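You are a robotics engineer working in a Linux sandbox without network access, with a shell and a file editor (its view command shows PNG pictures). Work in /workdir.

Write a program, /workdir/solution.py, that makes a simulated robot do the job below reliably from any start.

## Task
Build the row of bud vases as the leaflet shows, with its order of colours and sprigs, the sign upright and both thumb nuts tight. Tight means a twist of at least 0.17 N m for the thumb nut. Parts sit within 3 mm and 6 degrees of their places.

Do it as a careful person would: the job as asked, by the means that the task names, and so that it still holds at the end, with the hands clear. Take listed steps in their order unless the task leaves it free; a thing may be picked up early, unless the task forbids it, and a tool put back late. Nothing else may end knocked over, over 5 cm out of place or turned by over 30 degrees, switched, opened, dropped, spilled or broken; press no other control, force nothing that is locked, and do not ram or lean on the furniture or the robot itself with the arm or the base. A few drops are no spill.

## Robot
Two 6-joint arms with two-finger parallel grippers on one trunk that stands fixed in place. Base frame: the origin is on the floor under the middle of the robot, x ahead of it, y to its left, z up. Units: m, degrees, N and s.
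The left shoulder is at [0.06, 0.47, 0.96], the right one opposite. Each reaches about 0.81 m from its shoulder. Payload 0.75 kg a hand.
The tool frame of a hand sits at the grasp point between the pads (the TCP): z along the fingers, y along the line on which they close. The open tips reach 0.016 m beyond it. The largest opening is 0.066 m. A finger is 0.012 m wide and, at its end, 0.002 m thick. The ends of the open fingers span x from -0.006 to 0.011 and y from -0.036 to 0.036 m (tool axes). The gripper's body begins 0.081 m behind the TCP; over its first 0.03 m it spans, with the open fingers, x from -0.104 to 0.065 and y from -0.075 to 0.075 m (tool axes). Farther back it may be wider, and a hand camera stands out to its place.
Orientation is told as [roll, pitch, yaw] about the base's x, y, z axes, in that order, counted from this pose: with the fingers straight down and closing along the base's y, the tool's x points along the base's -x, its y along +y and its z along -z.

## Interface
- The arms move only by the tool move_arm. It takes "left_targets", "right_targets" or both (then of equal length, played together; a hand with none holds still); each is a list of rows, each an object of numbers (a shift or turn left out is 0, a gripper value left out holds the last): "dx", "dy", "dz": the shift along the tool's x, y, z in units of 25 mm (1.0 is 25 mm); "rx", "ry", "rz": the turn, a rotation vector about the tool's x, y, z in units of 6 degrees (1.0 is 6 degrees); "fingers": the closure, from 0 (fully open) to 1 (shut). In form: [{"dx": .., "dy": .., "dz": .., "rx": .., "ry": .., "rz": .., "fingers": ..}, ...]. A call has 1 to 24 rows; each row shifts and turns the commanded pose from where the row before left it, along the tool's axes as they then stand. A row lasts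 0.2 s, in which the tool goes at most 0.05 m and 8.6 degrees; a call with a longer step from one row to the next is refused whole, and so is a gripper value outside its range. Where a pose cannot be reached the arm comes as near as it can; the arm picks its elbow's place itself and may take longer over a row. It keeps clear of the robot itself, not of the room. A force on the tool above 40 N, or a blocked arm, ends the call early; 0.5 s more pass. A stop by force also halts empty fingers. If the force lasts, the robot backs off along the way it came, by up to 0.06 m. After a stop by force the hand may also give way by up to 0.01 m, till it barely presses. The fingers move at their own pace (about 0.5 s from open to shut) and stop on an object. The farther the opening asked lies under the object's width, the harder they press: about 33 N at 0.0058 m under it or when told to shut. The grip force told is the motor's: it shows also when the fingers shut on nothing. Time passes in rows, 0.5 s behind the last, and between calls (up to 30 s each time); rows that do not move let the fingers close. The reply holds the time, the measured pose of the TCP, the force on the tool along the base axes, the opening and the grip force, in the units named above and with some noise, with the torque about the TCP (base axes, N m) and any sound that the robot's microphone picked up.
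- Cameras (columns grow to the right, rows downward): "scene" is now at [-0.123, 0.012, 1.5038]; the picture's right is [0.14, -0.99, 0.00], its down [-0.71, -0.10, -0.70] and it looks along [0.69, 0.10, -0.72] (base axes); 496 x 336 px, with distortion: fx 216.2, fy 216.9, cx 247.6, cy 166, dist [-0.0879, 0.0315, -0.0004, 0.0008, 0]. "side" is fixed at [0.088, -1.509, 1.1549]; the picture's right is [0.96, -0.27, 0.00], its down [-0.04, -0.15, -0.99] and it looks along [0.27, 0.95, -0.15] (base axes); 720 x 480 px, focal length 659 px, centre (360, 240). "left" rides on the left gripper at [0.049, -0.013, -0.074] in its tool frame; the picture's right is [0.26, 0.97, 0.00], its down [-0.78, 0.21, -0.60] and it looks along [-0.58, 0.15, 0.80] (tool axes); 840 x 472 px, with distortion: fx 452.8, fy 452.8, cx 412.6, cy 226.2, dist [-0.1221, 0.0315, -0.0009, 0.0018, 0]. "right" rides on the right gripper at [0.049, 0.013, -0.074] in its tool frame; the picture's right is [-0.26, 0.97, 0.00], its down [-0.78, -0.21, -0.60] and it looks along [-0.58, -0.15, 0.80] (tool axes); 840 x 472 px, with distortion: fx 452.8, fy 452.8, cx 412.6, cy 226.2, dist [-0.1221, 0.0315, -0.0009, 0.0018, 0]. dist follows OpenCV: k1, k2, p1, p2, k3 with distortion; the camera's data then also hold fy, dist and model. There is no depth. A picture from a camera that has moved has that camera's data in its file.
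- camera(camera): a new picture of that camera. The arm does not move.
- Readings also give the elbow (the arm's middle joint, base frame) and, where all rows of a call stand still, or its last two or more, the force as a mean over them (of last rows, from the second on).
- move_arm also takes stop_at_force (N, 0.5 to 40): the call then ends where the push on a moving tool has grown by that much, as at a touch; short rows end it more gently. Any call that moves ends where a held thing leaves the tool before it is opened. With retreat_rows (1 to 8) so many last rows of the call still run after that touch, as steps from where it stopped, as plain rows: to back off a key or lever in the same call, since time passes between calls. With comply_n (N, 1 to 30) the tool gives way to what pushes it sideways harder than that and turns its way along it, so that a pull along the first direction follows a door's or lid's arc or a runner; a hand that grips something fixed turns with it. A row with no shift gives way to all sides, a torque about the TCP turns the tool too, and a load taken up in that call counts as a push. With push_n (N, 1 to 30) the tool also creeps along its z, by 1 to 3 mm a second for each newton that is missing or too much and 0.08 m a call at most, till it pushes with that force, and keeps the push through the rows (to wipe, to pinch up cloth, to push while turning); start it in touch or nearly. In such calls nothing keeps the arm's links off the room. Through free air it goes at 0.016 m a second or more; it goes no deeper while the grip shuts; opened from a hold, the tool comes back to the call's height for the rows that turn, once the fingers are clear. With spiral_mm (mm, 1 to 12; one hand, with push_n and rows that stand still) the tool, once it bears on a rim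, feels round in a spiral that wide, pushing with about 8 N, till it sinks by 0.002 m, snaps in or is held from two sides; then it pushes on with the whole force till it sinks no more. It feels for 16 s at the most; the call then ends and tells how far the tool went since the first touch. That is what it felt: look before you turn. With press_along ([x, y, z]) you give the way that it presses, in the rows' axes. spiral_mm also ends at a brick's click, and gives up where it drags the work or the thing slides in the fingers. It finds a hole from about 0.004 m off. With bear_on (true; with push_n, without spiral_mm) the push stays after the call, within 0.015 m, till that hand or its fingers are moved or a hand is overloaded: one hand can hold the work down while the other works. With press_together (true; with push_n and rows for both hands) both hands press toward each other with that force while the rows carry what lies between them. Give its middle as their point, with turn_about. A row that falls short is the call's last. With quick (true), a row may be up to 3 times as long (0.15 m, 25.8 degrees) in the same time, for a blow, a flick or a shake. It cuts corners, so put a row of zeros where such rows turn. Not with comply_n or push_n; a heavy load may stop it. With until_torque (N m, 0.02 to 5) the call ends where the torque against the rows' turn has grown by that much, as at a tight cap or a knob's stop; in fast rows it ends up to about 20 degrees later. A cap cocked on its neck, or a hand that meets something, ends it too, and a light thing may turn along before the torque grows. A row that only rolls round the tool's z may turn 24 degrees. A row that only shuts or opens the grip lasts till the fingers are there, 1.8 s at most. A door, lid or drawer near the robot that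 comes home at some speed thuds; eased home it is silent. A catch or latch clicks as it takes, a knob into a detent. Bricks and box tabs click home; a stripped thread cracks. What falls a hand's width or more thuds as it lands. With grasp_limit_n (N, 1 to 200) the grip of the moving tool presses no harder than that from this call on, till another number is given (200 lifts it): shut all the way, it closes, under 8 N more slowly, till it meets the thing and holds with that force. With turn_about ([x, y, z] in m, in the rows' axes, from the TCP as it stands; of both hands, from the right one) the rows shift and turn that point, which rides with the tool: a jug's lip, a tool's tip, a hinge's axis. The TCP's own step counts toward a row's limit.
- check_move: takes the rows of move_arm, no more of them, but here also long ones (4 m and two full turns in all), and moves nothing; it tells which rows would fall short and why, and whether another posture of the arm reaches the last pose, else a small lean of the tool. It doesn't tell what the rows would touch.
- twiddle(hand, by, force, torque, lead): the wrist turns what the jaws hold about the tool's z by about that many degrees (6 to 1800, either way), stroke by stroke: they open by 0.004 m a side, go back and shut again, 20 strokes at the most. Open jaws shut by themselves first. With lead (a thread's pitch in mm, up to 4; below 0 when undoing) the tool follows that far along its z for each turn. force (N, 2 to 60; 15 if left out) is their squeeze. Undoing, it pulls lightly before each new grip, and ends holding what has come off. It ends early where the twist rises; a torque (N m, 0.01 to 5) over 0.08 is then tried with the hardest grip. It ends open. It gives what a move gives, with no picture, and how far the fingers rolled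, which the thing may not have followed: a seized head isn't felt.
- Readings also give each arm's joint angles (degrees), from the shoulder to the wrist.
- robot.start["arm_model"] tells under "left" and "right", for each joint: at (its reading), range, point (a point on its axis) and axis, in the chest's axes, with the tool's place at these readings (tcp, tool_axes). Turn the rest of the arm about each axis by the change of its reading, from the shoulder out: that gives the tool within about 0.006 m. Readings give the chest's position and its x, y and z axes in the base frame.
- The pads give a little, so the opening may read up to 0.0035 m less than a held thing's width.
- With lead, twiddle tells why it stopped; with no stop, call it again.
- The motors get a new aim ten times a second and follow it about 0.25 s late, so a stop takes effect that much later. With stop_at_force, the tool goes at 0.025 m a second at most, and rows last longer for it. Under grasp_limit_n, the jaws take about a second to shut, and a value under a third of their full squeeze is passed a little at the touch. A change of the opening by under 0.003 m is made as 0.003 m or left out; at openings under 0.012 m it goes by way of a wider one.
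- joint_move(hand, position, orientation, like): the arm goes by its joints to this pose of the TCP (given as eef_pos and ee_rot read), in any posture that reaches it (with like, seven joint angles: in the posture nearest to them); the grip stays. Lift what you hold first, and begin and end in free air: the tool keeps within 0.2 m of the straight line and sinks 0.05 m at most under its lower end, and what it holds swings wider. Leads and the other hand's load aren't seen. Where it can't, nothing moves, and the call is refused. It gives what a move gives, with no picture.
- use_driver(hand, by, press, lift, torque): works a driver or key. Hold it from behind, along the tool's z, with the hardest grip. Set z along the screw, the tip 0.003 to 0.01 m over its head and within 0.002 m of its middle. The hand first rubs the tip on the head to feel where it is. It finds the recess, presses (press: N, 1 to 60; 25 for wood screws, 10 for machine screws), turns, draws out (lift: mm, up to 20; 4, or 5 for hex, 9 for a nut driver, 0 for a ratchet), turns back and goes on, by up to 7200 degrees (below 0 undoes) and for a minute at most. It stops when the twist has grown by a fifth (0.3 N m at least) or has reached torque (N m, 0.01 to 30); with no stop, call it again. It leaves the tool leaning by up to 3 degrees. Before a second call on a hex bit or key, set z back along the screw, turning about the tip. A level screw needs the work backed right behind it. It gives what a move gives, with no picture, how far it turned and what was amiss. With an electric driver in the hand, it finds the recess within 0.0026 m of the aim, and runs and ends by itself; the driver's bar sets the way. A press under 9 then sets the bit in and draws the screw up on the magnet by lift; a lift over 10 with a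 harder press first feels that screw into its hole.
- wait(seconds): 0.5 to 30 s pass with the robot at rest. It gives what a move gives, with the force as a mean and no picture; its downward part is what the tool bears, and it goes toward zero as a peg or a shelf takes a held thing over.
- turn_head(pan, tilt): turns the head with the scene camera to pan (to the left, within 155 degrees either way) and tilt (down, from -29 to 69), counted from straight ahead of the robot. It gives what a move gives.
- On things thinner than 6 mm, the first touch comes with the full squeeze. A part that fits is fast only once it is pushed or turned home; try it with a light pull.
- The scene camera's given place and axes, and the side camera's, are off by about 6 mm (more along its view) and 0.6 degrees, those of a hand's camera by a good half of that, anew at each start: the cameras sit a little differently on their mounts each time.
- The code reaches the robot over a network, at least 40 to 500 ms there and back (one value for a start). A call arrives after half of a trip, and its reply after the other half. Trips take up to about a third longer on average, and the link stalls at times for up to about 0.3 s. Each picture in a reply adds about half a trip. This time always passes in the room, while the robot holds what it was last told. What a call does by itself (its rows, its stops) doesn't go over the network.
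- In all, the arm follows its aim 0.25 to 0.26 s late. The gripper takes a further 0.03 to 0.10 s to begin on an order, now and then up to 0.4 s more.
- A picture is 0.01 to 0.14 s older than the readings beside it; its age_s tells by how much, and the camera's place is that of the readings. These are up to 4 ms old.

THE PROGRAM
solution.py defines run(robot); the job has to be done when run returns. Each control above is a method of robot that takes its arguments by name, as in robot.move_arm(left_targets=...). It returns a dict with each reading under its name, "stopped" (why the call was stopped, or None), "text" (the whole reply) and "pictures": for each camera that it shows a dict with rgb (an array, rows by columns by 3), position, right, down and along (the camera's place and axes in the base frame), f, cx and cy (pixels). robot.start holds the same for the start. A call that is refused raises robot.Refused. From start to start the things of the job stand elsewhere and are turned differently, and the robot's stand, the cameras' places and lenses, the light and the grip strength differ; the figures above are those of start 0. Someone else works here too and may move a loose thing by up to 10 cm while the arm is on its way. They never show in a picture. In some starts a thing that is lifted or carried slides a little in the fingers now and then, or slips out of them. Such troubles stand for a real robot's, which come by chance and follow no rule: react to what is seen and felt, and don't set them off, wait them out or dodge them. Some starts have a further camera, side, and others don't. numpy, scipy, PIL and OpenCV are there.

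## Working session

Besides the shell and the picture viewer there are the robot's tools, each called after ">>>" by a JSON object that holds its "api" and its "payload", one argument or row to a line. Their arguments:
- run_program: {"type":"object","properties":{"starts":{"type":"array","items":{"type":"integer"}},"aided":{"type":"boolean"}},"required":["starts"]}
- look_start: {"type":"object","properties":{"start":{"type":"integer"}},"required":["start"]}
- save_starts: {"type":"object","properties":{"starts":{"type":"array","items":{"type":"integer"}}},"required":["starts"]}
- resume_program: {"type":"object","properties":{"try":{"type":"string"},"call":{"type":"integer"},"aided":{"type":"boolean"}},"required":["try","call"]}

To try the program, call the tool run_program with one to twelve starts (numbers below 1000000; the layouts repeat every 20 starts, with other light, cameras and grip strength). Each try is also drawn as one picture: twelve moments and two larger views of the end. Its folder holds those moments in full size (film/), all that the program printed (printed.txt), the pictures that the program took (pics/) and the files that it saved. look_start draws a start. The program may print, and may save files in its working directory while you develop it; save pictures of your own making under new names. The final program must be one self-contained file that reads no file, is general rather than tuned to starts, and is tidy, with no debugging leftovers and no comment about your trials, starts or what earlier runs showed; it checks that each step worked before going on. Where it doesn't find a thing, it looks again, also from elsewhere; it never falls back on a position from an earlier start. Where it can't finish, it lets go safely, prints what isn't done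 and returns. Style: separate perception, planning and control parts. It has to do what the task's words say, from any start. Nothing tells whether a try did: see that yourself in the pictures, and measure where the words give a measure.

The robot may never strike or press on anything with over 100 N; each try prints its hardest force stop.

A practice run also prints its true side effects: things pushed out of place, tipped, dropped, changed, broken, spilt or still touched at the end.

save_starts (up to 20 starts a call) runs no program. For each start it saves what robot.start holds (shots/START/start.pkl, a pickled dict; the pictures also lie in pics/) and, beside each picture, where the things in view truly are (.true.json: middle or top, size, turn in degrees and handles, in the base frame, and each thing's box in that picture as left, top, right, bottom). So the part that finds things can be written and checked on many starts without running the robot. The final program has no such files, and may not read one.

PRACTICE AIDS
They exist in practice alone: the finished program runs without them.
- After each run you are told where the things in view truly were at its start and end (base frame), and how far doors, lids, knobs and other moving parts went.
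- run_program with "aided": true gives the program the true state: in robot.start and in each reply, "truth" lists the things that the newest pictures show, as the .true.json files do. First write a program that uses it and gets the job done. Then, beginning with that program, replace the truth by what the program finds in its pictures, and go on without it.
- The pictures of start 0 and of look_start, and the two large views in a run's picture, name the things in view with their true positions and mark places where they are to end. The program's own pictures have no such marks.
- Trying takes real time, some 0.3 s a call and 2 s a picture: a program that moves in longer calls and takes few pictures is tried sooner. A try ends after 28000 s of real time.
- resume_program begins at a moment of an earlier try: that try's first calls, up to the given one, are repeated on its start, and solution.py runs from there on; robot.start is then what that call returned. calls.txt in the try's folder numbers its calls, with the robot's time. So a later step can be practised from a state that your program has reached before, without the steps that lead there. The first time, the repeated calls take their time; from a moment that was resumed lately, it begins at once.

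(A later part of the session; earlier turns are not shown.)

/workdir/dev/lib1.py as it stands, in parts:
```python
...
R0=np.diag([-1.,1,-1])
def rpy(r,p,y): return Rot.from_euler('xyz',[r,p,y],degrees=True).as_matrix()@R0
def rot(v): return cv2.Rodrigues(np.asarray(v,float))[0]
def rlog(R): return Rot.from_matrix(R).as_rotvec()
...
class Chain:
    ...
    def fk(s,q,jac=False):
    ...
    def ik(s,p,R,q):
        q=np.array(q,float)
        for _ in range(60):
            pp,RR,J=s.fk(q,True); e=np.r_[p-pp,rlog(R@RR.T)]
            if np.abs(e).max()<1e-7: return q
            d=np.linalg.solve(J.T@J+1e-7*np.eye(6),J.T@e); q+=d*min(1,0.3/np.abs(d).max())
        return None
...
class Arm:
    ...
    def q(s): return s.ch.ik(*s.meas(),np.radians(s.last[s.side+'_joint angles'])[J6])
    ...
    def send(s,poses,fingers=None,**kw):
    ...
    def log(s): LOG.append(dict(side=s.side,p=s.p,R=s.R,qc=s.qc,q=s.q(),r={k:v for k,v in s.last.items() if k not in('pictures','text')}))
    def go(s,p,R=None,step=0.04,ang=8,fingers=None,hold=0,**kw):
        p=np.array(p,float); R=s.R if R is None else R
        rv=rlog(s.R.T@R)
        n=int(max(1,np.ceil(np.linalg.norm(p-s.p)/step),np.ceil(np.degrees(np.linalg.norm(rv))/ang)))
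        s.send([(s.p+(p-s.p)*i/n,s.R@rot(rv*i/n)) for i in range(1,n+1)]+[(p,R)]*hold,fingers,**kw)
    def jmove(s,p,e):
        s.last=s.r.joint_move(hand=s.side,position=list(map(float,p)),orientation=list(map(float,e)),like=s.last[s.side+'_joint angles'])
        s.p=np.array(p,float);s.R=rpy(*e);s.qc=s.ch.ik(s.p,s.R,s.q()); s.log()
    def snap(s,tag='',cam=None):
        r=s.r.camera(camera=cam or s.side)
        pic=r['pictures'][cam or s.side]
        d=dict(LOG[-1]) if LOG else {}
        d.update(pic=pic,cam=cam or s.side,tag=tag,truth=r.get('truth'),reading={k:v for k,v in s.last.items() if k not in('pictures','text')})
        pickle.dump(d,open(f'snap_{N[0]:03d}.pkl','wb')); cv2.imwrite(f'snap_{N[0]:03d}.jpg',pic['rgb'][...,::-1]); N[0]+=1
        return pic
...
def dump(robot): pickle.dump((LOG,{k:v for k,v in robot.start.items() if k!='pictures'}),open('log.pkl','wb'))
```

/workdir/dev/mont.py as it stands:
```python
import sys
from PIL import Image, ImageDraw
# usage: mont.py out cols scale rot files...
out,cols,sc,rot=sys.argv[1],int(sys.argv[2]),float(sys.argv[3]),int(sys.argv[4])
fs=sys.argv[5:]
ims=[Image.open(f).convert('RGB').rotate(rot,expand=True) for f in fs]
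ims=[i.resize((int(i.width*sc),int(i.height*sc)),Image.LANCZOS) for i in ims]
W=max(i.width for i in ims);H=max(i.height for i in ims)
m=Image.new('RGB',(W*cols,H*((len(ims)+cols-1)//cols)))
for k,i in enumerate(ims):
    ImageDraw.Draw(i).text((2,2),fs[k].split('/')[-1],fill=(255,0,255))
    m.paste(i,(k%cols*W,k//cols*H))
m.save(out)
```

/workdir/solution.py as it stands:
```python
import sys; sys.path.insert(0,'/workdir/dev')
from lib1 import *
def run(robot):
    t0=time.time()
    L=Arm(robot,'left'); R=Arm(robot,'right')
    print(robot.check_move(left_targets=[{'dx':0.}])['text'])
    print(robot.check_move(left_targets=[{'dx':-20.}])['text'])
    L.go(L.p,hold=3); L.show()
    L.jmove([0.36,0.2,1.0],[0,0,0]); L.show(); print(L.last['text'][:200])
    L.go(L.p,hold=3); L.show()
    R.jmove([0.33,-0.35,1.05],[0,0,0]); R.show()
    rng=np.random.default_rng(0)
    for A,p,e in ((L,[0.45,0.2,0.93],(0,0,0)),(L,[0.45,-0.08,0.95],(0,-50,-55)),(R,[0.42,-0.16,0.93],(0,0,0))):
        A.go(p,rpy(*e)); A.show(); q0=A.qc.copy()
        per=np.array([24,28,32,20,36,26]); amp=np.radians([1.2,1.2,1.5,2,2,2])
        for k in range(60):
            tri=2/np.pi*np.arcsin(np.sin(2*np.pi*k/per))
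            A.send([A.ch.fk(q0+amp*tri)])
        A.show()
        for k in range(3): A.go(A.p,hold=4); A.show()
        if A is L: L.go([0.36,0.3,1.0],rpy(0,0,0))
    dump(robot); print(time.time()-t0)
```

>>> {"api": "run_program", "payload": {
  "starts": [0,5]
}}

```text
start 0: the program ran to its end; ended at 172 s after 200 calls; force stops 0; side effects: none; picture: runs/003_start0/film.png
truly, at the start (base frame, m): vase stand base middle [0.457, 0.022, 0.761], turned -90.0 degrees; square post middle [0.492, -0.243, 0.799], turned -90.0 degrees; square post middle [0.492, -0.323, 0.799], turned -90.0 degrees; red bud vase middle [0.582, 0.277, 0.796], turned -90.0 degrees; money plant sprig middle [0.656, -0.235, 0.835], turned -90.0 degrees; orange bud vase middle [0.497, 0.277, 0.796], turned -40.0 degrees; yellow silk flower middle [0.58, -0.231, 0.824], turned -90.0 degrees; white bud vase middle [0.582, 0.342, 0.796], turned 10.0 degrees; money plant sprig middle [0.656, -0.295, 0.835], turned -90.0 degrees; green bud vase middle [0.497, 0.407, 0.796], turned 60.0 degrees; yellow silk flower middle [0.58, -0.291, 0.824], turned -90.0 degrees; blue bud vase middle [0.582, 0.407, 0.796], turned 110.0 degrees; money plant sprig middle [0.656, -0.355, 0.835], turned -90.0 degrees; purple bud vase middle [0.497, 0.342, 0.796], turned 160.0 degrees; yellow silk flower middle [0.58, -0.351, 0.824], turned -90.0 degrees; neck rail middle [0.587, 0.022, 0.768], turned -90.0 degrees
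truly, at the end (base frame, m): vase stand base middle [0.457, 0.022, 0.761], turned -90.0 degrees; square post middle [0.492, -0.243, 0.799], turned -90.0 degrees; square post middle [0.492, -0.323, 0.799], turned -90.0 degrees; red bud vase middle [0.582, 0.277, 0.796], turned -90.0 degrees; money plant sprig middle [0.656, -0.235, 0.835], turned -90.0 degrees; orange bud vase middle [0.497, 0.277, 0.796], turned -40.0 degrees; yellow silk flower middle [0.58, -0.231, 0.824], turned -90.0 degrees; white bud vase middle [0.582, 0.342, 0.796], turned 10.0 degrees; money plant sprig middle [0.656, -0.295, 0.835], turned -90.0 degrees; green bud vase middle [0.497, 0.407, 0.796], turned 60.0 degrees; yellow silk flower middle [0.58, -0.291, 0.824], turned -90.0 degrees; blue bud vase middle [0.582, 0.407, 0.796], turned 110.0 degrees; money plant sprig middle [0.656, -0.355, 0.835], turned -90.0 degrees; purple bud vase middle [0.497, 0.342, 0.796], turned 160.0 degrees; yellow silk flower middle [0.58, -0.351, 0.824], turned -90.0 degrees; neck rail middle [0.587, 0.022, 0.768], turned -90.0 degrees
0.6] F [0.6, -1.1, 4.1] T [0.09, 0.03, -0.05] w 0.066 0.0 q [35.3, 26.6, 0.0, 78.1, -0.7, 74.4, 36.4] None
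 left t 56.3 cmd [0.4565 0.1951 0.9306] err [-2.8 -1.3 -5.2] [ 0.6  0.4 -0.5] F [0.1, -0.8, 2.9] T [0.13, 0.05, 0.03] w 0.066 0.1 q [35.3, 26.6, 0.0, 78.1, -0.7, 74.4, 36.4] None
 left t 57.9 cmd [0.4565 0.1951 0.9306] err [-2.8 -1.1 -5.5] [ 0.6  0.4 -0.5] F [0.1, -1.0, 3.3] T [0.1, 0.04, -0.03] w 0.066 0.1 q [35.3, 26.6, 0.0, 78.2, -0.6, 74.4, 36.4] None
 left t 59.4 cmd [0.4565 0.1951 0.9306] err [-2.9 -1.  -5.8] [ 0.6  0.4 -0.5] F [1.3, -0.2, 3.5] T [0.1, 0.02, 0.0] w 0.066 0.0 q [35.3, 26.7, 0.0, 78.2, -0.6, 74.3, 36.4] None
 left t 63.4 cmd [ 0.45 -0.08  0.95] err [ -3.    7.1 -17.5] [1.9 1.3 0.4] F [-7.0, 11.1, 1.0] T [0.13, 0.09, 0.07] w 0.066 0.0 q [54.5, 38.5, 0.0, 69.2, 0.2, 24.6, -0.4] None
 left t 110.7 cmd [ 0.4519 -0.0857  0.9542] err [ -4.2  -0.3 -12. ] [ 1.1  0.9 -0.3] F [-3.8, 3.5, 1.5] T [-0.03, -0.01, 0.04] w 0.066 0.1 q [55.0, 39.4, 0.0, 66.8, 0.6, 23.8, 0.7] None
 left t 112.3 cmd [ 0.4519 -0.0857  0.9542] err [ -4.1  -0.1 -12.3] [ 1.   1.1 -0.3] F [-2.9, 3.7, 1.6] T [-0.07, -0.03, 0.03] w 0.066 0.0 q [55.0, 39.4, 0.0, 66.8, 0.9, 23.8, 0.5] None
 left t 113.8 cmd [ 0.4519 -0.0857  0.9542] err [ -4.1   0.  -12.7] [ 1.   1.1 -0.3] F [-3.6, 3.8, 0.9] T [-0.07, -0.03, 0.04] w 0.066 0.0 q [55.0, 39.4, 0.0, 66.8, 0.9, 23.8, 0.5] None
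 left t 115.4 cmd [ 0.4519 -0.0857  0.9542] err [ -4.    0.1 -12.9] [ 1.   1.1 -0.3] F [-2.4, 3.1, 1.2] T [-0.02, -0.02, 0.03] w 0.066 0.0 q [55.0, 39.5, 0.0, 66.8, 0.9, 23.8, 0.5] None
 right t 120.0 cmd [ 0.42 -0.16  0.93] err [-4.7 -5.6 -9.8] [-0.9  1.1  0. ] F [-8.8, -7.9, -2.0] T [-0.01, 0.01, 0.09] w 0.066 0.1 q [40.6, 26.0, 0.0, 80.2, 0.1, 75.3, 40.5] None
 right t 167.0 cmd [ 0.4259 -0.1545  0.9306] err [-2.9 -0.8 -6.8] [-0.9  0.8  0.3] F [-4.1, -2.1, 0.8] T [-0.08, 0.04, 0.08] w 0.066 0.1 q [41.2, 27.0, 0.0, 77.8, -0.6, 74.9, 42.4] None
 right t 168.6 cmd [ 0.4259 -0.1545  0.9306] err [-2.4 -0.2 -7.4] [-0.7  0.6  0.3] F [1.4, 1.7, 2.0] T [-0.16, 0.06, 0.02] w 0.066 0.1 q [41.2, 27.0, 0.0, 77.8, -0.5, 74.6, 42.4] None
 right t 170.1 cmd [ 0.4259 -0.1545  0.9306] err [-2.5 -0.4 -7.6] [-0.7  0.6  0.3] F [0.8, 0.2, 1.8] T [-0.12, 0.02, 0.02] w 0.066 0.2 q [41.1, 27.0, 0.0, 77.9, -0.5, 74.6, 42.4] None
 right t 171.7 cmd [ 0.4259 -0.1545  0.9306] err [-2.5 -0.5 -7.8] [-0.8  0.7  0.3] F [-0.5, 1.9, 1.0] T [-0.11, 0.03, 0.04] w 0.066 0.1 q [41.1, 27.0, 0.0, 77.9, -0.5, 74.6, 42.4] None
112.30848598480225

start 5: the program ran to its end; ended at 190 s after 200 calls; force stops 0; side effects: none; picture: runs/003_start5/film.png
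truly, at the start (base frame, m): vase stand base middle [0.457, 0.022, 0.761], turned -90.0 degrees; square post middle [0.492, -0.243, 0.799], turned -90.0 degrees; square post middle [0.492, -0.323, 0.799], turned -90.0 degrees; red bud vase middle [0.582, 0.277, 0.796], turned -90.0 degrees; money plant sprig middle [0.656, -0.235, 0.835], turned -90.0 degrees; orange bud vase middle [0.497, 0.277, 0.796], turned -40.0 degrees; yellow silk flower middle [0.58, -0.231, 0.824], turned -90.0 degrees; white bud vase middle [0.582, 0.342, 0.796], turned 10.0 degrees; money plant sprig middle [0.656, -0.295, 0.835], turned -90.0 degrees; green bud vase middle [0.497, 0.407, 0.796], turned 60.0 degrees; yellow silk flower middle [0.58, -0.291, 0.824], turned -90.0 degrees; blue bud vase middle [0.582, 0.407, 0.796], turned 110.0 degrees; money plant sprig middle [0.656, -0.355, 0.835], turned -90.0 degrees; purple bud vase middle [0.497, 0.342, 0.796], turned 160.0 degrees; yellow silk flower middle [0.58, -0.351, 0.824], turned -90.0 degrees; neck rail middle [0.587, 0.022, 0.768], turned -90.0 degrees
truly, at the end (base frame, m): vase stand base middle [0.457, 0.022, 0.761], turned -90.0 degrees; square post middle [0.492, -0.243, 0.799], turned -90.0 degrees; square post middle [0.492, -0.323, 0.799], turned -90.0 degrees; red bud vase middle [0.582, 0.277, 0.796], turned -90.0 degrees; money plant sprig middle [0.656, -0.235, 0.835], turned -90.0 degrees; orange bud vase middle [0.497, 0.277, 0.796], turned -40.0 degrees; yellow silk flower middle [0.58, -0.231, 0.824], turned -90.0 degrees; white bud vase middle [0.582, 0.342, 0.796], turned 10.0 degrees; money plant sprig middle [0.656, -0.295, 0.835], turned -90.0 degrees; green bud vase middle [0.497, 0.407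, 0.796], turned 60.0 degrees; yellow silk flower middle [0.58, -0.291, 0.824], turned -90.0 degrees; blue bud vase middle [0.582, 0.407, 0.796], turned 110.0 degrees; money plant sprig middle [0.656, -0.355, 0.835], turned -90.0 degrees; purple bud vase middle [0.497, 0.342, 0.796], turned 160.0 degrees; yellow silk flower middle [0.58, -0.351, 0.824], turned -90.0 degrees; neck rail middle [0.587, 0.022, 0.768], turned -90.0 degrees
.9 -0.3] F [-2.1, 0.1, 1.6] T [0.0, 0.05, -0.11] w 0.066 0.0 q [35.1, 26.8, 0.0, 78.0, -0.2, 74.7, 36.3] None
 left t 62.2 cmd [0.4565 0.1951 0.9306] err [-3.  -0.8 -6.4] [ 0.5  0.9 -0.2] F [-1.5, 0.8, 2.5] T [0.0, 0.04, -0.05] w 0.066 0.0 q [35.1, 26.8, 0.0, 78.0, -0.3, 74.7, 36.4] None
 left t 63.9 cmd [0.4565 0.1951 0.9306] err [-3.  -0.7 -6.6] [ 0.6  1.  -0.2] F [-2.2, 0.7, 1.7] T [-0.03, 0.06, -0.07] w 0.066 0.0 q [35.1, 26.9, 0.0, 78.0, -0.3, 74.7, 36.4] None
 left t 65.5 cmd [0.4565 0.1951 0.9306] err [-3.  -0.6 -6.9] [ 0.6  1.  -0.2] F [-2.1, 0.7, 1.0] T [-0.04, 0.06, -0.04] w 0.066 0.1 q [35.1, 26.9, 0.0, 78.0, -0.3, 74.7, 36.4] None
 left t 69.7 cmd [ 0.45 -0.08  0.95] err [ -2.4   7.9 -16.4] [1.8 1.3 0.3] F [-8.5, 12.1, 0.3] T [0.14, 0.06, 0.04] w 0.066 0.0 q [54.4, 38.3, 0.0, 69.3, 0.3, 24.6, -0.5] None
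 left t 122.5 cmd [ 0.4519 -0.0857  0.9542] err [ -4.3  -0.6 -11.7] [ 1.5  0.6 -0.6] F [-1.5, 1.5, 3.3] T [0.14, 0.11, 0.01] w 0.066 0.0 q [55.1, 39.5, 0.0, 66.6, 0.2, 24.0, 0.5] None
 left t 124.1 cmd [ 0.4519 -0.0857  0.9542] err [ -4.   -0.6 -11.8] [ 1.4  0.4 -0.6] F [0.1, -1.9, 3.7] T [0.17, 0.04, -0.07] w 0.066 0.1 q [55.1, 39.5, 0.0, 66.6, 0.2, 23.8, 0.5] None
 left t 125.8 cmd [ 0.4519 -0.0857  0.9542] err [ -4.   -0.6 -12.3] [ 1.4  0.5 -0.6] F [0.5, -1.0, 3.6] T [0.11, 0.04, -0.05] w 0.066 0.0 q [55.1, 39.5, 0.0, 66.6, 0.2, 23.8, 0.5] None
 left t 127.4 cmd [ 0.4519 -0.0857  0.9542] err [ -3.9  -0.4 -12.8] [ 1.5  0.6 -0.5] F [0.5, -1.9, 2.3] T [0.13, 0.05, 0.0] w 0.066 0.1 q [55.1, 39.5, 0.0, 66.7, 0.2, 23.8, 0.5] None
 right t 132.2 cmd [ 0.42 -0.16  0.93] err [-3.  -4.1 -6.3] [-0.9  1.1  0.2] F [-8.4, -8.3, -1.4] T [0.11, -0.04, 0.11] w 0.066 0.0 q [40.6, 26.2, 0.0, 79.1, 0.1, 76.1, 40.3] None
 right t 184.9 cmd [ 0.4259 -0.1545  0.9306] err [-2.2  0.5 -4.3] [-0.5  0.4  0.6] F [0.2, 0.0, 3.7] T [-0.1, 0.03, 0.13] w 0.066 0.1 q [41.2, 26.8, 0.0, 77.7, -0.5, 74.7, 42.1] None
 right t 186.6 cmd [ 0.4259 -0.1545  0.9306] err [-2.3  0.3 -4.7] [-0.5  0.5  0.6] F [0.7, -0.2, 3.1] T [-0.14, 0.04, 0.11] w 0.066 0.0 q [41.2, 26.8, 0.0, 77.7, -0.5, 74.6, 42.1] None
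 right t 188.3 cmd [ 0.4259 -0.1545  0.9306] err [-2.1  0.2 -5.2] [-0.5  0.5  0.6] F [-0.6, 0.5, 2.3] T [-0.12, 0.03, 0.1] w 0.066 0.1 q [41.2, 26.8, 0.0, 77.8, -0.5, 74.6, 42.1] None
 right t 189.9 cmd [ 0.4259 -0.1545  0.9306] err [-2.2 -0.  -5.5] [-0.5  0.5  0.6] F [-0.6, 0.1, 2.0] T [-0.15, 0.01, 0.11] w 0.066 0.0 q [41.2, 26.9, 0.0, 77.8, -0.5, 74.6, 42.1] None
122.64666724205017
```

```bash
cd /workdir; head -14 runs/003_start0/printed.txt | cut -c1-400; python3 -c "import matplotlib" ; which gcc g++ cc; ls -la --time-style=full-iso runs/003_start0/log.pkl runs/003_start5/log.pkl runs/003_start0/solution.py runs/003_start5/solution.py
cat > dev/plot.py <<'E'
import numpy as np, cv2
COL=[(200,0,0),(0,0,220),(0,150,0),(0,140,220),(180,0,180),(120,120,0),(0,0,0)]
def panel(series,title='',W=480,H=260,dots=True,lines=True):
    im=np.full((H,W,3),255,np.uint8)
    xs=np.concatenate([np.asarray(s[0],float) for s in series]);ys=np.concatenate([np.asarray(s[1],float) for s in series])
    x0,x1,y0,y1=xs.min(),xs.max()+1e-9,ys.min(),ys.max()+1e-9
    f=lambda x,y:(int(45+(x-x0)/(x1-x0)*(W-55)),int(H-20-(y-y0)/(y1-y0)*(H-40)))
    for t in np.linspace(0,1,5):
        y=y0+t*(y1-y0);x=x0+t*(x1-x0)
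        cv2.line(im,f(x0,y),f(x1,y),(225,225,225));cv2.putText(im,f'{y:.3g}',(0,f(x0,y)[1]+4),0,0.36,(0,0,0))
        cv2.line(im,f(x,y0),f(x,y1),(225,225,225));cv2.putText(im,f'{x:.3g}',(f(x,y0)[0]-15,H-5),0,0.36,(0,0,0))
    for k,(x,y) in enumerate(series):
        P=[f(a,b) for a,b in zip(x,y)]
        if lines: cv2.polylines(im,[np.array(P)],False,COL[k%7],1,cv2.LINE_AA)
        if dots:
            for p in P: cv2.circle(im,p,2,COL[k%7],-1)
    cv2.putText(im,title,(50,13),0,0.45,(0,0,0)); return im
def grid(ps,cols,out='/workdir/dev/m.png'):
    while len(ps)%cols: ps.append(np.full_like(ps[0],255))
    cv2.imwrite(out,np.vstack([np.hstack(ps[i:i+cols]) for i in range(0,len(ps),cols)]))
E
cat > dev/a1.py <<'E'
from lib1 import *; from plot import *
LOG,st=pickle.load(open('/workdir/runs/003_start0/log.pkl','rb'))
l=LOG[5:68]; ch=Chain(st,'left')
qc=np.degrees([x['qc'] for x in l]); q=np.degrees([x['q'] for x in l])
tau=np.array([ch.fk(x['q'],True)[2].T@np.r_[x['r']['left_force'],x['r']['left_wrist_torque']] for x in l])
k=np.arange(len(l))
grid([panel([(k,qc[:,j]),(k,q[:,j])],f'j{j}') for j in range(6)]+[panel([(qc[:,j]-q[:,j],tau[:,j])],f'tau vs err j{j}') for j in range(6)],3)
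E
cd dev; python3 a1.py
```

```text
every row is in reach
left hand would fall short: row 1 (row 1: the arm is stretched; short by 0.383 m and 0.0 degrees; no clear posture reaches the last pose from here)
 left t 1.5 cmd [0.3406 0.0931 1.0074] err [-0.3 -0.7 -0.2] [-0.2  0.1  0. ] F [1.5, -4.1, 2.0] T [0.13, 0.01, 0.02] w 0.066 0.0 q [53.3, 23.5, 0.0, 67.3, 0.2, 90.3, 53.0] None
 left t 2.7 cmd [0.36 0.2  1.  ] err [ -0.6  -1.5 -10.8] [1.  1.3 0.2] F [7.5, -7.2, 1.4] T [0.01, 0.11, 0.07] w 0.066 0.0 q [42.1, 10.9, 0.0, 89.6, 0.2, 81.2, 42.2] None
clock: 2.7
left_eef_pos: [0.3594, 0.1985, 0.9892]
left_ee_rot: [1.0, 1.3, 0.2]
left_force: [7.5, -7.2, 1.4]
left_wrist_torque: [0.01, 0.11, 0.07]
left_grip_width: 0.066
left_grasp_force: 0.0
left_join
 left t 4.1 cmd [0.36 0.2  1.  ] err [ -0.9  -1.2 -10.9] [1.  1.3 0.1] F [6.5, -7.1, 0.4] T [0.02, 0.11, 0.11] w 0.066 0.1 q [42.1, 10.8, 0.0, 89.8, 0.2, 81.1, 42.1] None
 right t 6.4 cmd [ 0.33 -0.35  1.05] err [ 2.1 -0.6 -5.8] [-0.3  0.8 -0.1] F [8.6, 2.3, 2.5] T [0.02, -0.15, 0.09] w 0.066 0.0 q [23.6, -11.0, 0.0, 105.2, 0.0, 86.7, 23.7] None
-rw-r--r-- 1 agent agent 277969 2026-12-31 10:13:56.846646084 +0000 runs/003_start0/log.pkl
-rw-r--r-- 1 agent agent   1020 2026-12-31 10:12:03.971340808 +0000 runs/003_start0/solution.py
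-rw-r--r-- 1 agent agent 277983 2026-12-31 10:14:07.016092706 +0000 runs/003_start5/log.pkl
-rw-r--r-- 1 agent agent   1020 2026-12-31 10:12:03.595286879 +0000 runs/003_start5/solution.pyTraceback (most recent call last):
  File "<string>", line 1, in <module>
    import matplotlib
ModuleNotFoundError: No module named 'matplotlib'
which: no gcc in (/usr/local/sbin:/usr/local/bin:/usr/sbin:/usr/bin:/sbin:/bin)
which: no g++ in (/usr/local/sbin:/usr/local/bin:/usr/sbin:/usr/bin:/sbin:/bin)
which: no cc in (/usr/local/sbin:/usr/local/bin:/usr/sbin:/usr/bin:/sbin:/bin)
```

View /workdir/dev/m.png

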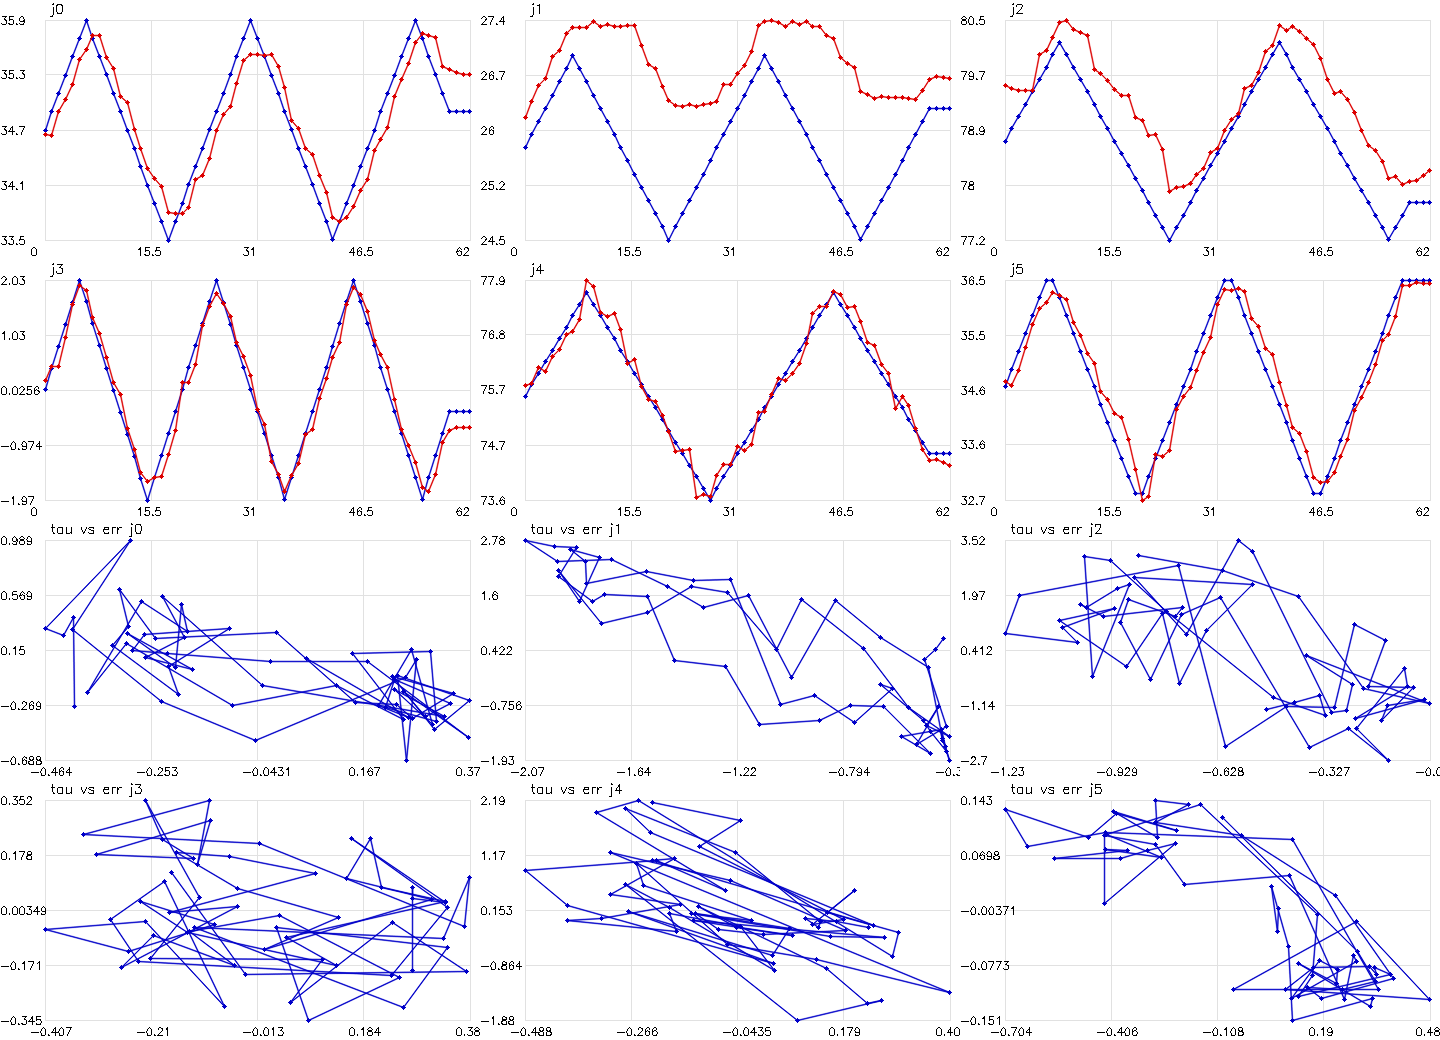

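```bash
cd /workdir
cat >> dev/lib1.py <<'E'
def hand(az,tilt,roll=0): return rpy(0,-tilt,az)@rot([0,0,np.radians(roll)])
def eul(R): return Rot.from_matrix(R@R0).as_euler('xyz',degrees=True)
def jgo(A,p,R,roll_hint=None,fingers=None):
    """joint-space straight move through rows"""
    q0=A.qc.copy(); best=None
    for r in (0,2,-2):
        g=np.array([q0[0],0.4,1.3,0,1.0,r]); q=A.ch.ik(np.array(p,float),R,g)
        if q is None: continue
        q[5]=(q[5]+np.pi)%(2*np.pi)-np.pi
        if (q>A.ch.lim[:,0]).all() and (q<A.ch.lim[:,1]).all() and q[2]>0.4: best=q;break
    if best is None: print('skip',p); return False
    n=2
    while True:
        P=[A.ch.fk(q0+(best-q0)*i/n) for i in range(n+1)]
        if all(np.linalg.norm(a[0]-b[0])<0.045 and np.linalg.norm(rlog(a[1].T@b[1]))<0.14 for a,b in zip(P,P[1:])): break
        n+=1
    A.send(P[1:]+[P[-1]]*2,fingers); return True
E
cat > solution.py <<'E'
import sys; sys.path.insert(0,'/workdir/dev')
from lib1 import *
def run(robot):
    L=Arm(robot,'left'); R=Arm(robot,'right')
    L.jmove([0.25,0.55,1.05],[0,0,0]); R.jmove([0.25,-0.55,1.05],[0,0,0])
    robot.turn_head(pan=0,tilt=48); L.snap(cam='scene')
    LP=[((.40,.33,1.0),0,0,0),((.40,.33,.86),0,0,0),((.37,.33,.83),-20,20,0),((.40,.33,.86),70,0,0),((.50,.34,.96),0,0,0),((.44,.34,.90),-20,20,0),((.54,.30,.93),-30,10,0),
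        ((.42,.15,1.05),-10,0,0),((.45,.19,.93),-30,0,0),((.46,.19,.83),10,0,0),((.44,.08,.85),-30,10,0),((.40,.02,.84),-20,15,0),((.36,.02,1.0),-15,0,0),((.56,.17,.86),-25,15,0),((.52,.08,.90),-35,20,0),
        ((.42,-.05,.92),-55,35,0),((.45,-.03,.93),-50,35,-90),((.45,.1,.93),-45,10,-90),((.46,-.08,.95),-55,45,-165),((.46,.05,.93),-50,25,-165),((.56,.1,.93),-35,35,-165),((.5,.15,1.03),-35,25,-165)]
    for p,a,t,r in LP:
        if jgo(L,p,hand(a,t,r)): L.snap()
    for f in (0.4,0.7,0.92,1.0):
        L.go(L.p,fingers=f,hold=3); L.snap()
    jgo(L,(.3,.5,1.05),hand(0,0),fingers=0)
    RP=[((.38,-.3,1.03),0,0,0),((.39,-.28,.88),10,0,0),((.39,-.27,.80),10,0,0),((.43,-.28,.88),30,20,0),((.47,-.25,.91),20,0,0),((.54,-.29,.99),15,0,0),((.50,-.29,.93),15,35,0),
        ((.42,-.12,1.05),10,0,0),((.45,-.14,.94),30,0,0),((.45,-.13,.83),0,0,0),((.44,-.04,.87),30,15,0),((.36,0.0,1.0),15,0,0),((.54,-.11,.89),25,20,0),((.50,-.04,.92),35,25,0),
        ((.44,.05,.97),50,45,0),((.45,.03,.97),50,35,90),((.45,-.1,.97),45,10,90),((.46,.1,.98),55,60,165),((.46,0,.97),50,35,165),((.56,-.1,.97),35,35,165),((.6,-.29,.99),20,30,165),((.45,-.25,1.0),30,20,165)]
    for p,a,t,r in RP:
        if jgo(R,p,hand(a,t,r)): R.snap()
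    for f in (0.4,0.7,0.92,1.0):
        R.go(R.p,fingers=f,hold=3); R.snap()
    dump(robot)
E
```

```text
(no output)
```

>>> {"api": "run_program", "payload": {
  "starts": [1,5,8]
}}

```text
start 1: the program ran to its end; ended at 154 s after 107 calls; force stops 0; side effects: none; picture: runs/004_start1/film.png
truly, at the start (base frame, m): vase stand base middle [0.457, 0.022, 0.761], turned -90.0 degrees; square post middle [0.492, -0.243, 0.799], turned -90.0 degrees; square post middle [0.492, -0.323, 0.799], turned -90.0 degrees; red bud vase middle [0.582, 0.277, 0.796], turned -90.0 degrees; money plant sprig middle [0.656, -0.235, 0.835], turned -90.0 degrees; orange bud vase middle [0.497, 0.277, 0.796], turned -40.0 degrees; yellow silk flower middle [0.58, -0.231, 0.824], turned -90.0 degrees; white bud vase middle [0.582, 0.342, 0.796], turned 10.0 degrees; money plant sprig middle [0.656, -0.295, 0.835], turned -90.0 degrees; green bud vase middle [0.497, 0.407, 0.796], turned 60.0 degrees; yellow silk flower middle [0.58, -0.291, 0.824], turned -90.0 degrees; blue bud vase middle [0.582, 0.407, 0.796], turned 110.0 degrees; money plant sprig middle [0.656, -0.355, 0.835], turned -90.0 degrees; purple bud vase middle [0.497, 0.342, 0.796], turned 160.0 degrees; yellow silk flower middle [0.58, -0.351, 0.824], turned -90.0 degrees; neck rail middle [0.587, 0.022, 0.768], turned -90.0 degrees
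truly, at the end (base frame, m): vase stand base middle [0.457, 0.022, 0.761], turned -90.0 degrees; square post middle [0.492, -0.243, 0.799], turned -90.0 degrees; square post middle [0.492, -0.323, 0.799], turned -90.0 degrees; red bud vase middle [0.582, 0.277, 0.796], turned -90.0 degrees; money plant sprig middle [0.656, -0.235, 0.835], turned -90.0 degrees; orange bud vase middle [0.497, 0.277, 0.796], turned -40.0 degrees; yellow silk flower middle [0.58, -0.231, 0.824], turned -90.0 degrees; white bud vase middle [0.582, 0.342, 0.796], turned 10.0 degrees; money plant sprig middle [0.656, -0.295, 0.835], turned -90.0 degrees; green bud vase middle [0.497, 0.407, 0.796], turned 60.0 degrees; yellow silk flower middle [0.58, -0.291, 0.824], turned -90.0 degrees; blue bud vase middle [0.582, 0.407, 0.796], turned 110.0 degrees; money plant sprig middle [0.656, -0.355, 0.835], turned -90.0 degrees; purple bud vase middle [0.497, 0.342, 0.796], turned 160.0 degrees; yellow silk flower middle [0.58, -0.351, 0.824], turned -90.0 degrees; neck rail middle [0.587, 0.022, 0.768], turned -90.0 degrees
skip (0.36, 0.0, 1.0)

start 5: the program ran to its end; ended at 127 s after 107 calls; force stops 0; side effects: none; picture: runs/004_start5/film.png
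truly, at the start (base frame, m): vase stand base middle [0.457, 0.022, 0.761], turned -90.0 degrees; square post middle [0.492, -0.243, 0.799], turned -90.0 degrees; square post middle [0.492, -0.323, 0.799], turned -90.0 degrees; red bud vase middle [0.582, 0.277, 0.796], turned -90.0 degrees; money plant sprig middle [0.656, -0.235, 0.835], turned -90.0 degrees; orange bud vase middle [0.497, 0.277, 0.796], turned -40.0 degrees; yellow silk flower middle [0.58, -0.231, 0.824], turned -90.0 degrees; white bud vase middle [0.582, 0.342, 0.796], turned 10.0 degrees; money plant sprig middle [0.656, -0.295, 0.835], turned -90.0 degrees; green bud vase middle [0.497, 0.407, 0.796], turned 60.0 degrees; yellow silk flower middle [0.58, -0.291, 0.824], turned -90.0 degrees; blue bud vase middle [0.582, 0.407, 0.796], turned 110.0 degrees; money plant sprig middle [0.656, -0.355, 0.835], turned -90.0 degrees; purple bud vase middle [0.497, 0.342, 0.796], turned 160.0 degrees; yellow silk flower middle [0.58, -0.351, 0.824], turned -90.0 degrees; neck rail middle [0.587, 0.022, 0.768], turned -90.0 degrees
truly, at the end (base frame, m): vase stand base middle [0.457, 0.022, 0.761], turned -90.0 degrees; square post middle [0.492, -0.243, 0.799], turned -90.0 degrees; square post middle [0.492, -0.323, 0.799], turned -90.0 degrees; red bud vase middle [0.582, 0.277, 0.796], turned -90.0 degrees; money plant sprig middle [0.656, -0.235, 0.835], turned -90.0 degrees; orange bud vase middle [0.497, 0.277, 0.796], turned -40.0 degrees; yellow silk flower middle [0.58, -0.231, 0.824], turned -90.0 degrees; white bud vase middle [0.582, 0.342, 0.796], turned 10.0 degrees; money plant sprig middle [0.656, -0.295, 0.835], turned -90.0 degrees; green bud vase middle [0.497, 0.407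, 0.796], turned 60.0 degrees; yellow silk flower middle [0.58, -0.291, 0.824], turned -90.0 degrees; blue bud vase middle [0.582, 0.407, 0.796], turned 110.0 degrees; money plant sprig middle [0.656, -0.355, 0.835], turned -90.0 degrees; purple bud vase middle [0.497, 0.342, 0.796], turned 160.0 degrees; yellow silk flower middle [0.58, -0.351, 0.824], turned -90.0 degrees; neck rail middle [0.587, 0.022, 0.768], turned -90.0 degrees
skip (0.36, 0.0, 1.0)

start 8: the program ran to its end; ended at 115 s after 107 calls; force stops 0; side effects: none; picture: runs/004_start8/film.png
truly, at the start (base frame, m): vase stand base middle [0.457, 0.022, 0.761], turned -90.0 degrees; square post middle [0.492, -0.243, 0.799], turned -90.0 degrees; square post middle [0.492, -0.323, 0.799], turned -90.0 degrees; red bud vase middle [0.582, 0.277, 0.796], turned -90.0 degrees; money plant sprig middle [0.656, -0.235, 0.835], turned -90.0 degrees; orange bud vase middle [0.497, 0.277, 0.796], turned -40.0 degrees; yellow silk flower middle [0.58, -0.23, 0.824], turned -90.0 degrees; white bud vase middle [0.582, 0.342, 0.796], turned 10.0 degrees; money plant sprig middle [0.656, -0.295, 0.835], turned -90.0 degrees; green bud vase middle [0.497, 0.407, 0.796], turned 60.0 degrees; yellow silk flower middle [0.58, -0.29, 0.824], turned -90.0 degrees; blue bud vase middle [0.582, 0.407, 0.796], turned 110.0 degrees; money plant sprig middle [0.656, -0.355, 0.835], turned -90.0 degrees; purple bud vase middle [0.497, 0.342, 0.796], turned 160.0 degrees; yellow silk flower middle [0.58, -0.35, 0.824], turned -90.0 degrees; neck rail middle [0.587, 0.022, 0.768], turned -90.0 degrees
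truly, at the end (base frame, m): vase stand base middle [0.457, 0.022, 0.761], turned -90.0 degrees; square post middle [0.492, -0.243, 0.799], turned -90.0 degrees; square post middle [0.492, -0.323, 0.799], turned -90.0 degrees; red bud vase middle [0.582, 0.277, 0.796], turned -90.0 degrees; money plant sprig middle [0.656, -0.235, 0.835], turned -90.0 degrees; orange bud vase middle [0.497, 0.277, 0.796], turned -40.0 degrees; yellow silk flower middle [0.58, -0.23, 0.824], turned -90.0 degrees; white bud vase middle [0.582, 0.342, 0.796], turned 10.0 degrees; money plant sprig middle [0.656, -0.295, 0.835], turned -90.0 degrees; green bud vase middle [0.497, 0.407, 0.796], turned 60.0 degrees; yellow silk flower middle [0.58, -0.29, 0.824], turned -90.0 degrees; blue bud vase middle [0.582, 0.407, 0.796], turned 110.0 degrees; money plant sprig middle [0.656, -0.355, 0.835], turned -90.0 degrees; purple bud vase middle [0.497, 0.342, 0.796], turned 160.0 degrees; yellow silk flower middle [0.58, -0.35, 0.824], turned -90.0 degrees; neck rail middle [0.587, 0.022, 0.768], turned -90.0 degrees
skip (0.36, 0.0, 1.0)
```

```bash
cd /workdir; ls -la --time-style=full-iso runs/004_*/log.pkl runs/004_*/solution.py | cut -c30-; P=runs/004_start1; python3 dev/mont.py dev/m.png 4 0.56 180 $(ls $P/snap_0*.jpg | sed -n '2,23p;25p;26p'); python3 dev/mont.py dev/m2.png 4 0.56 180 $(ls $P/snap_0*.jpg | sed -n '28,48p;50,52p')
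```

```text
7 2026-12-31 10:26:03.046682351 +0000 runs/004_start1/log.pkl
0 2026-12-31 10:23:56.154478301 +0000 runs/004_start1/solution.py
4 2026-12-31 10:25:55.148378772 +0000 runs/004_start5/log.pkl
0 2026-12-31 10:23:56.453359525 +0000 runs/004_start5/solution.py
8 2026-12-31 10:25:44.254941520 +0000 runs/004_start8/log.pkl
0 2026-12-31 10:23:56.319466839 +0000 runs/004_start8/solution.py
```

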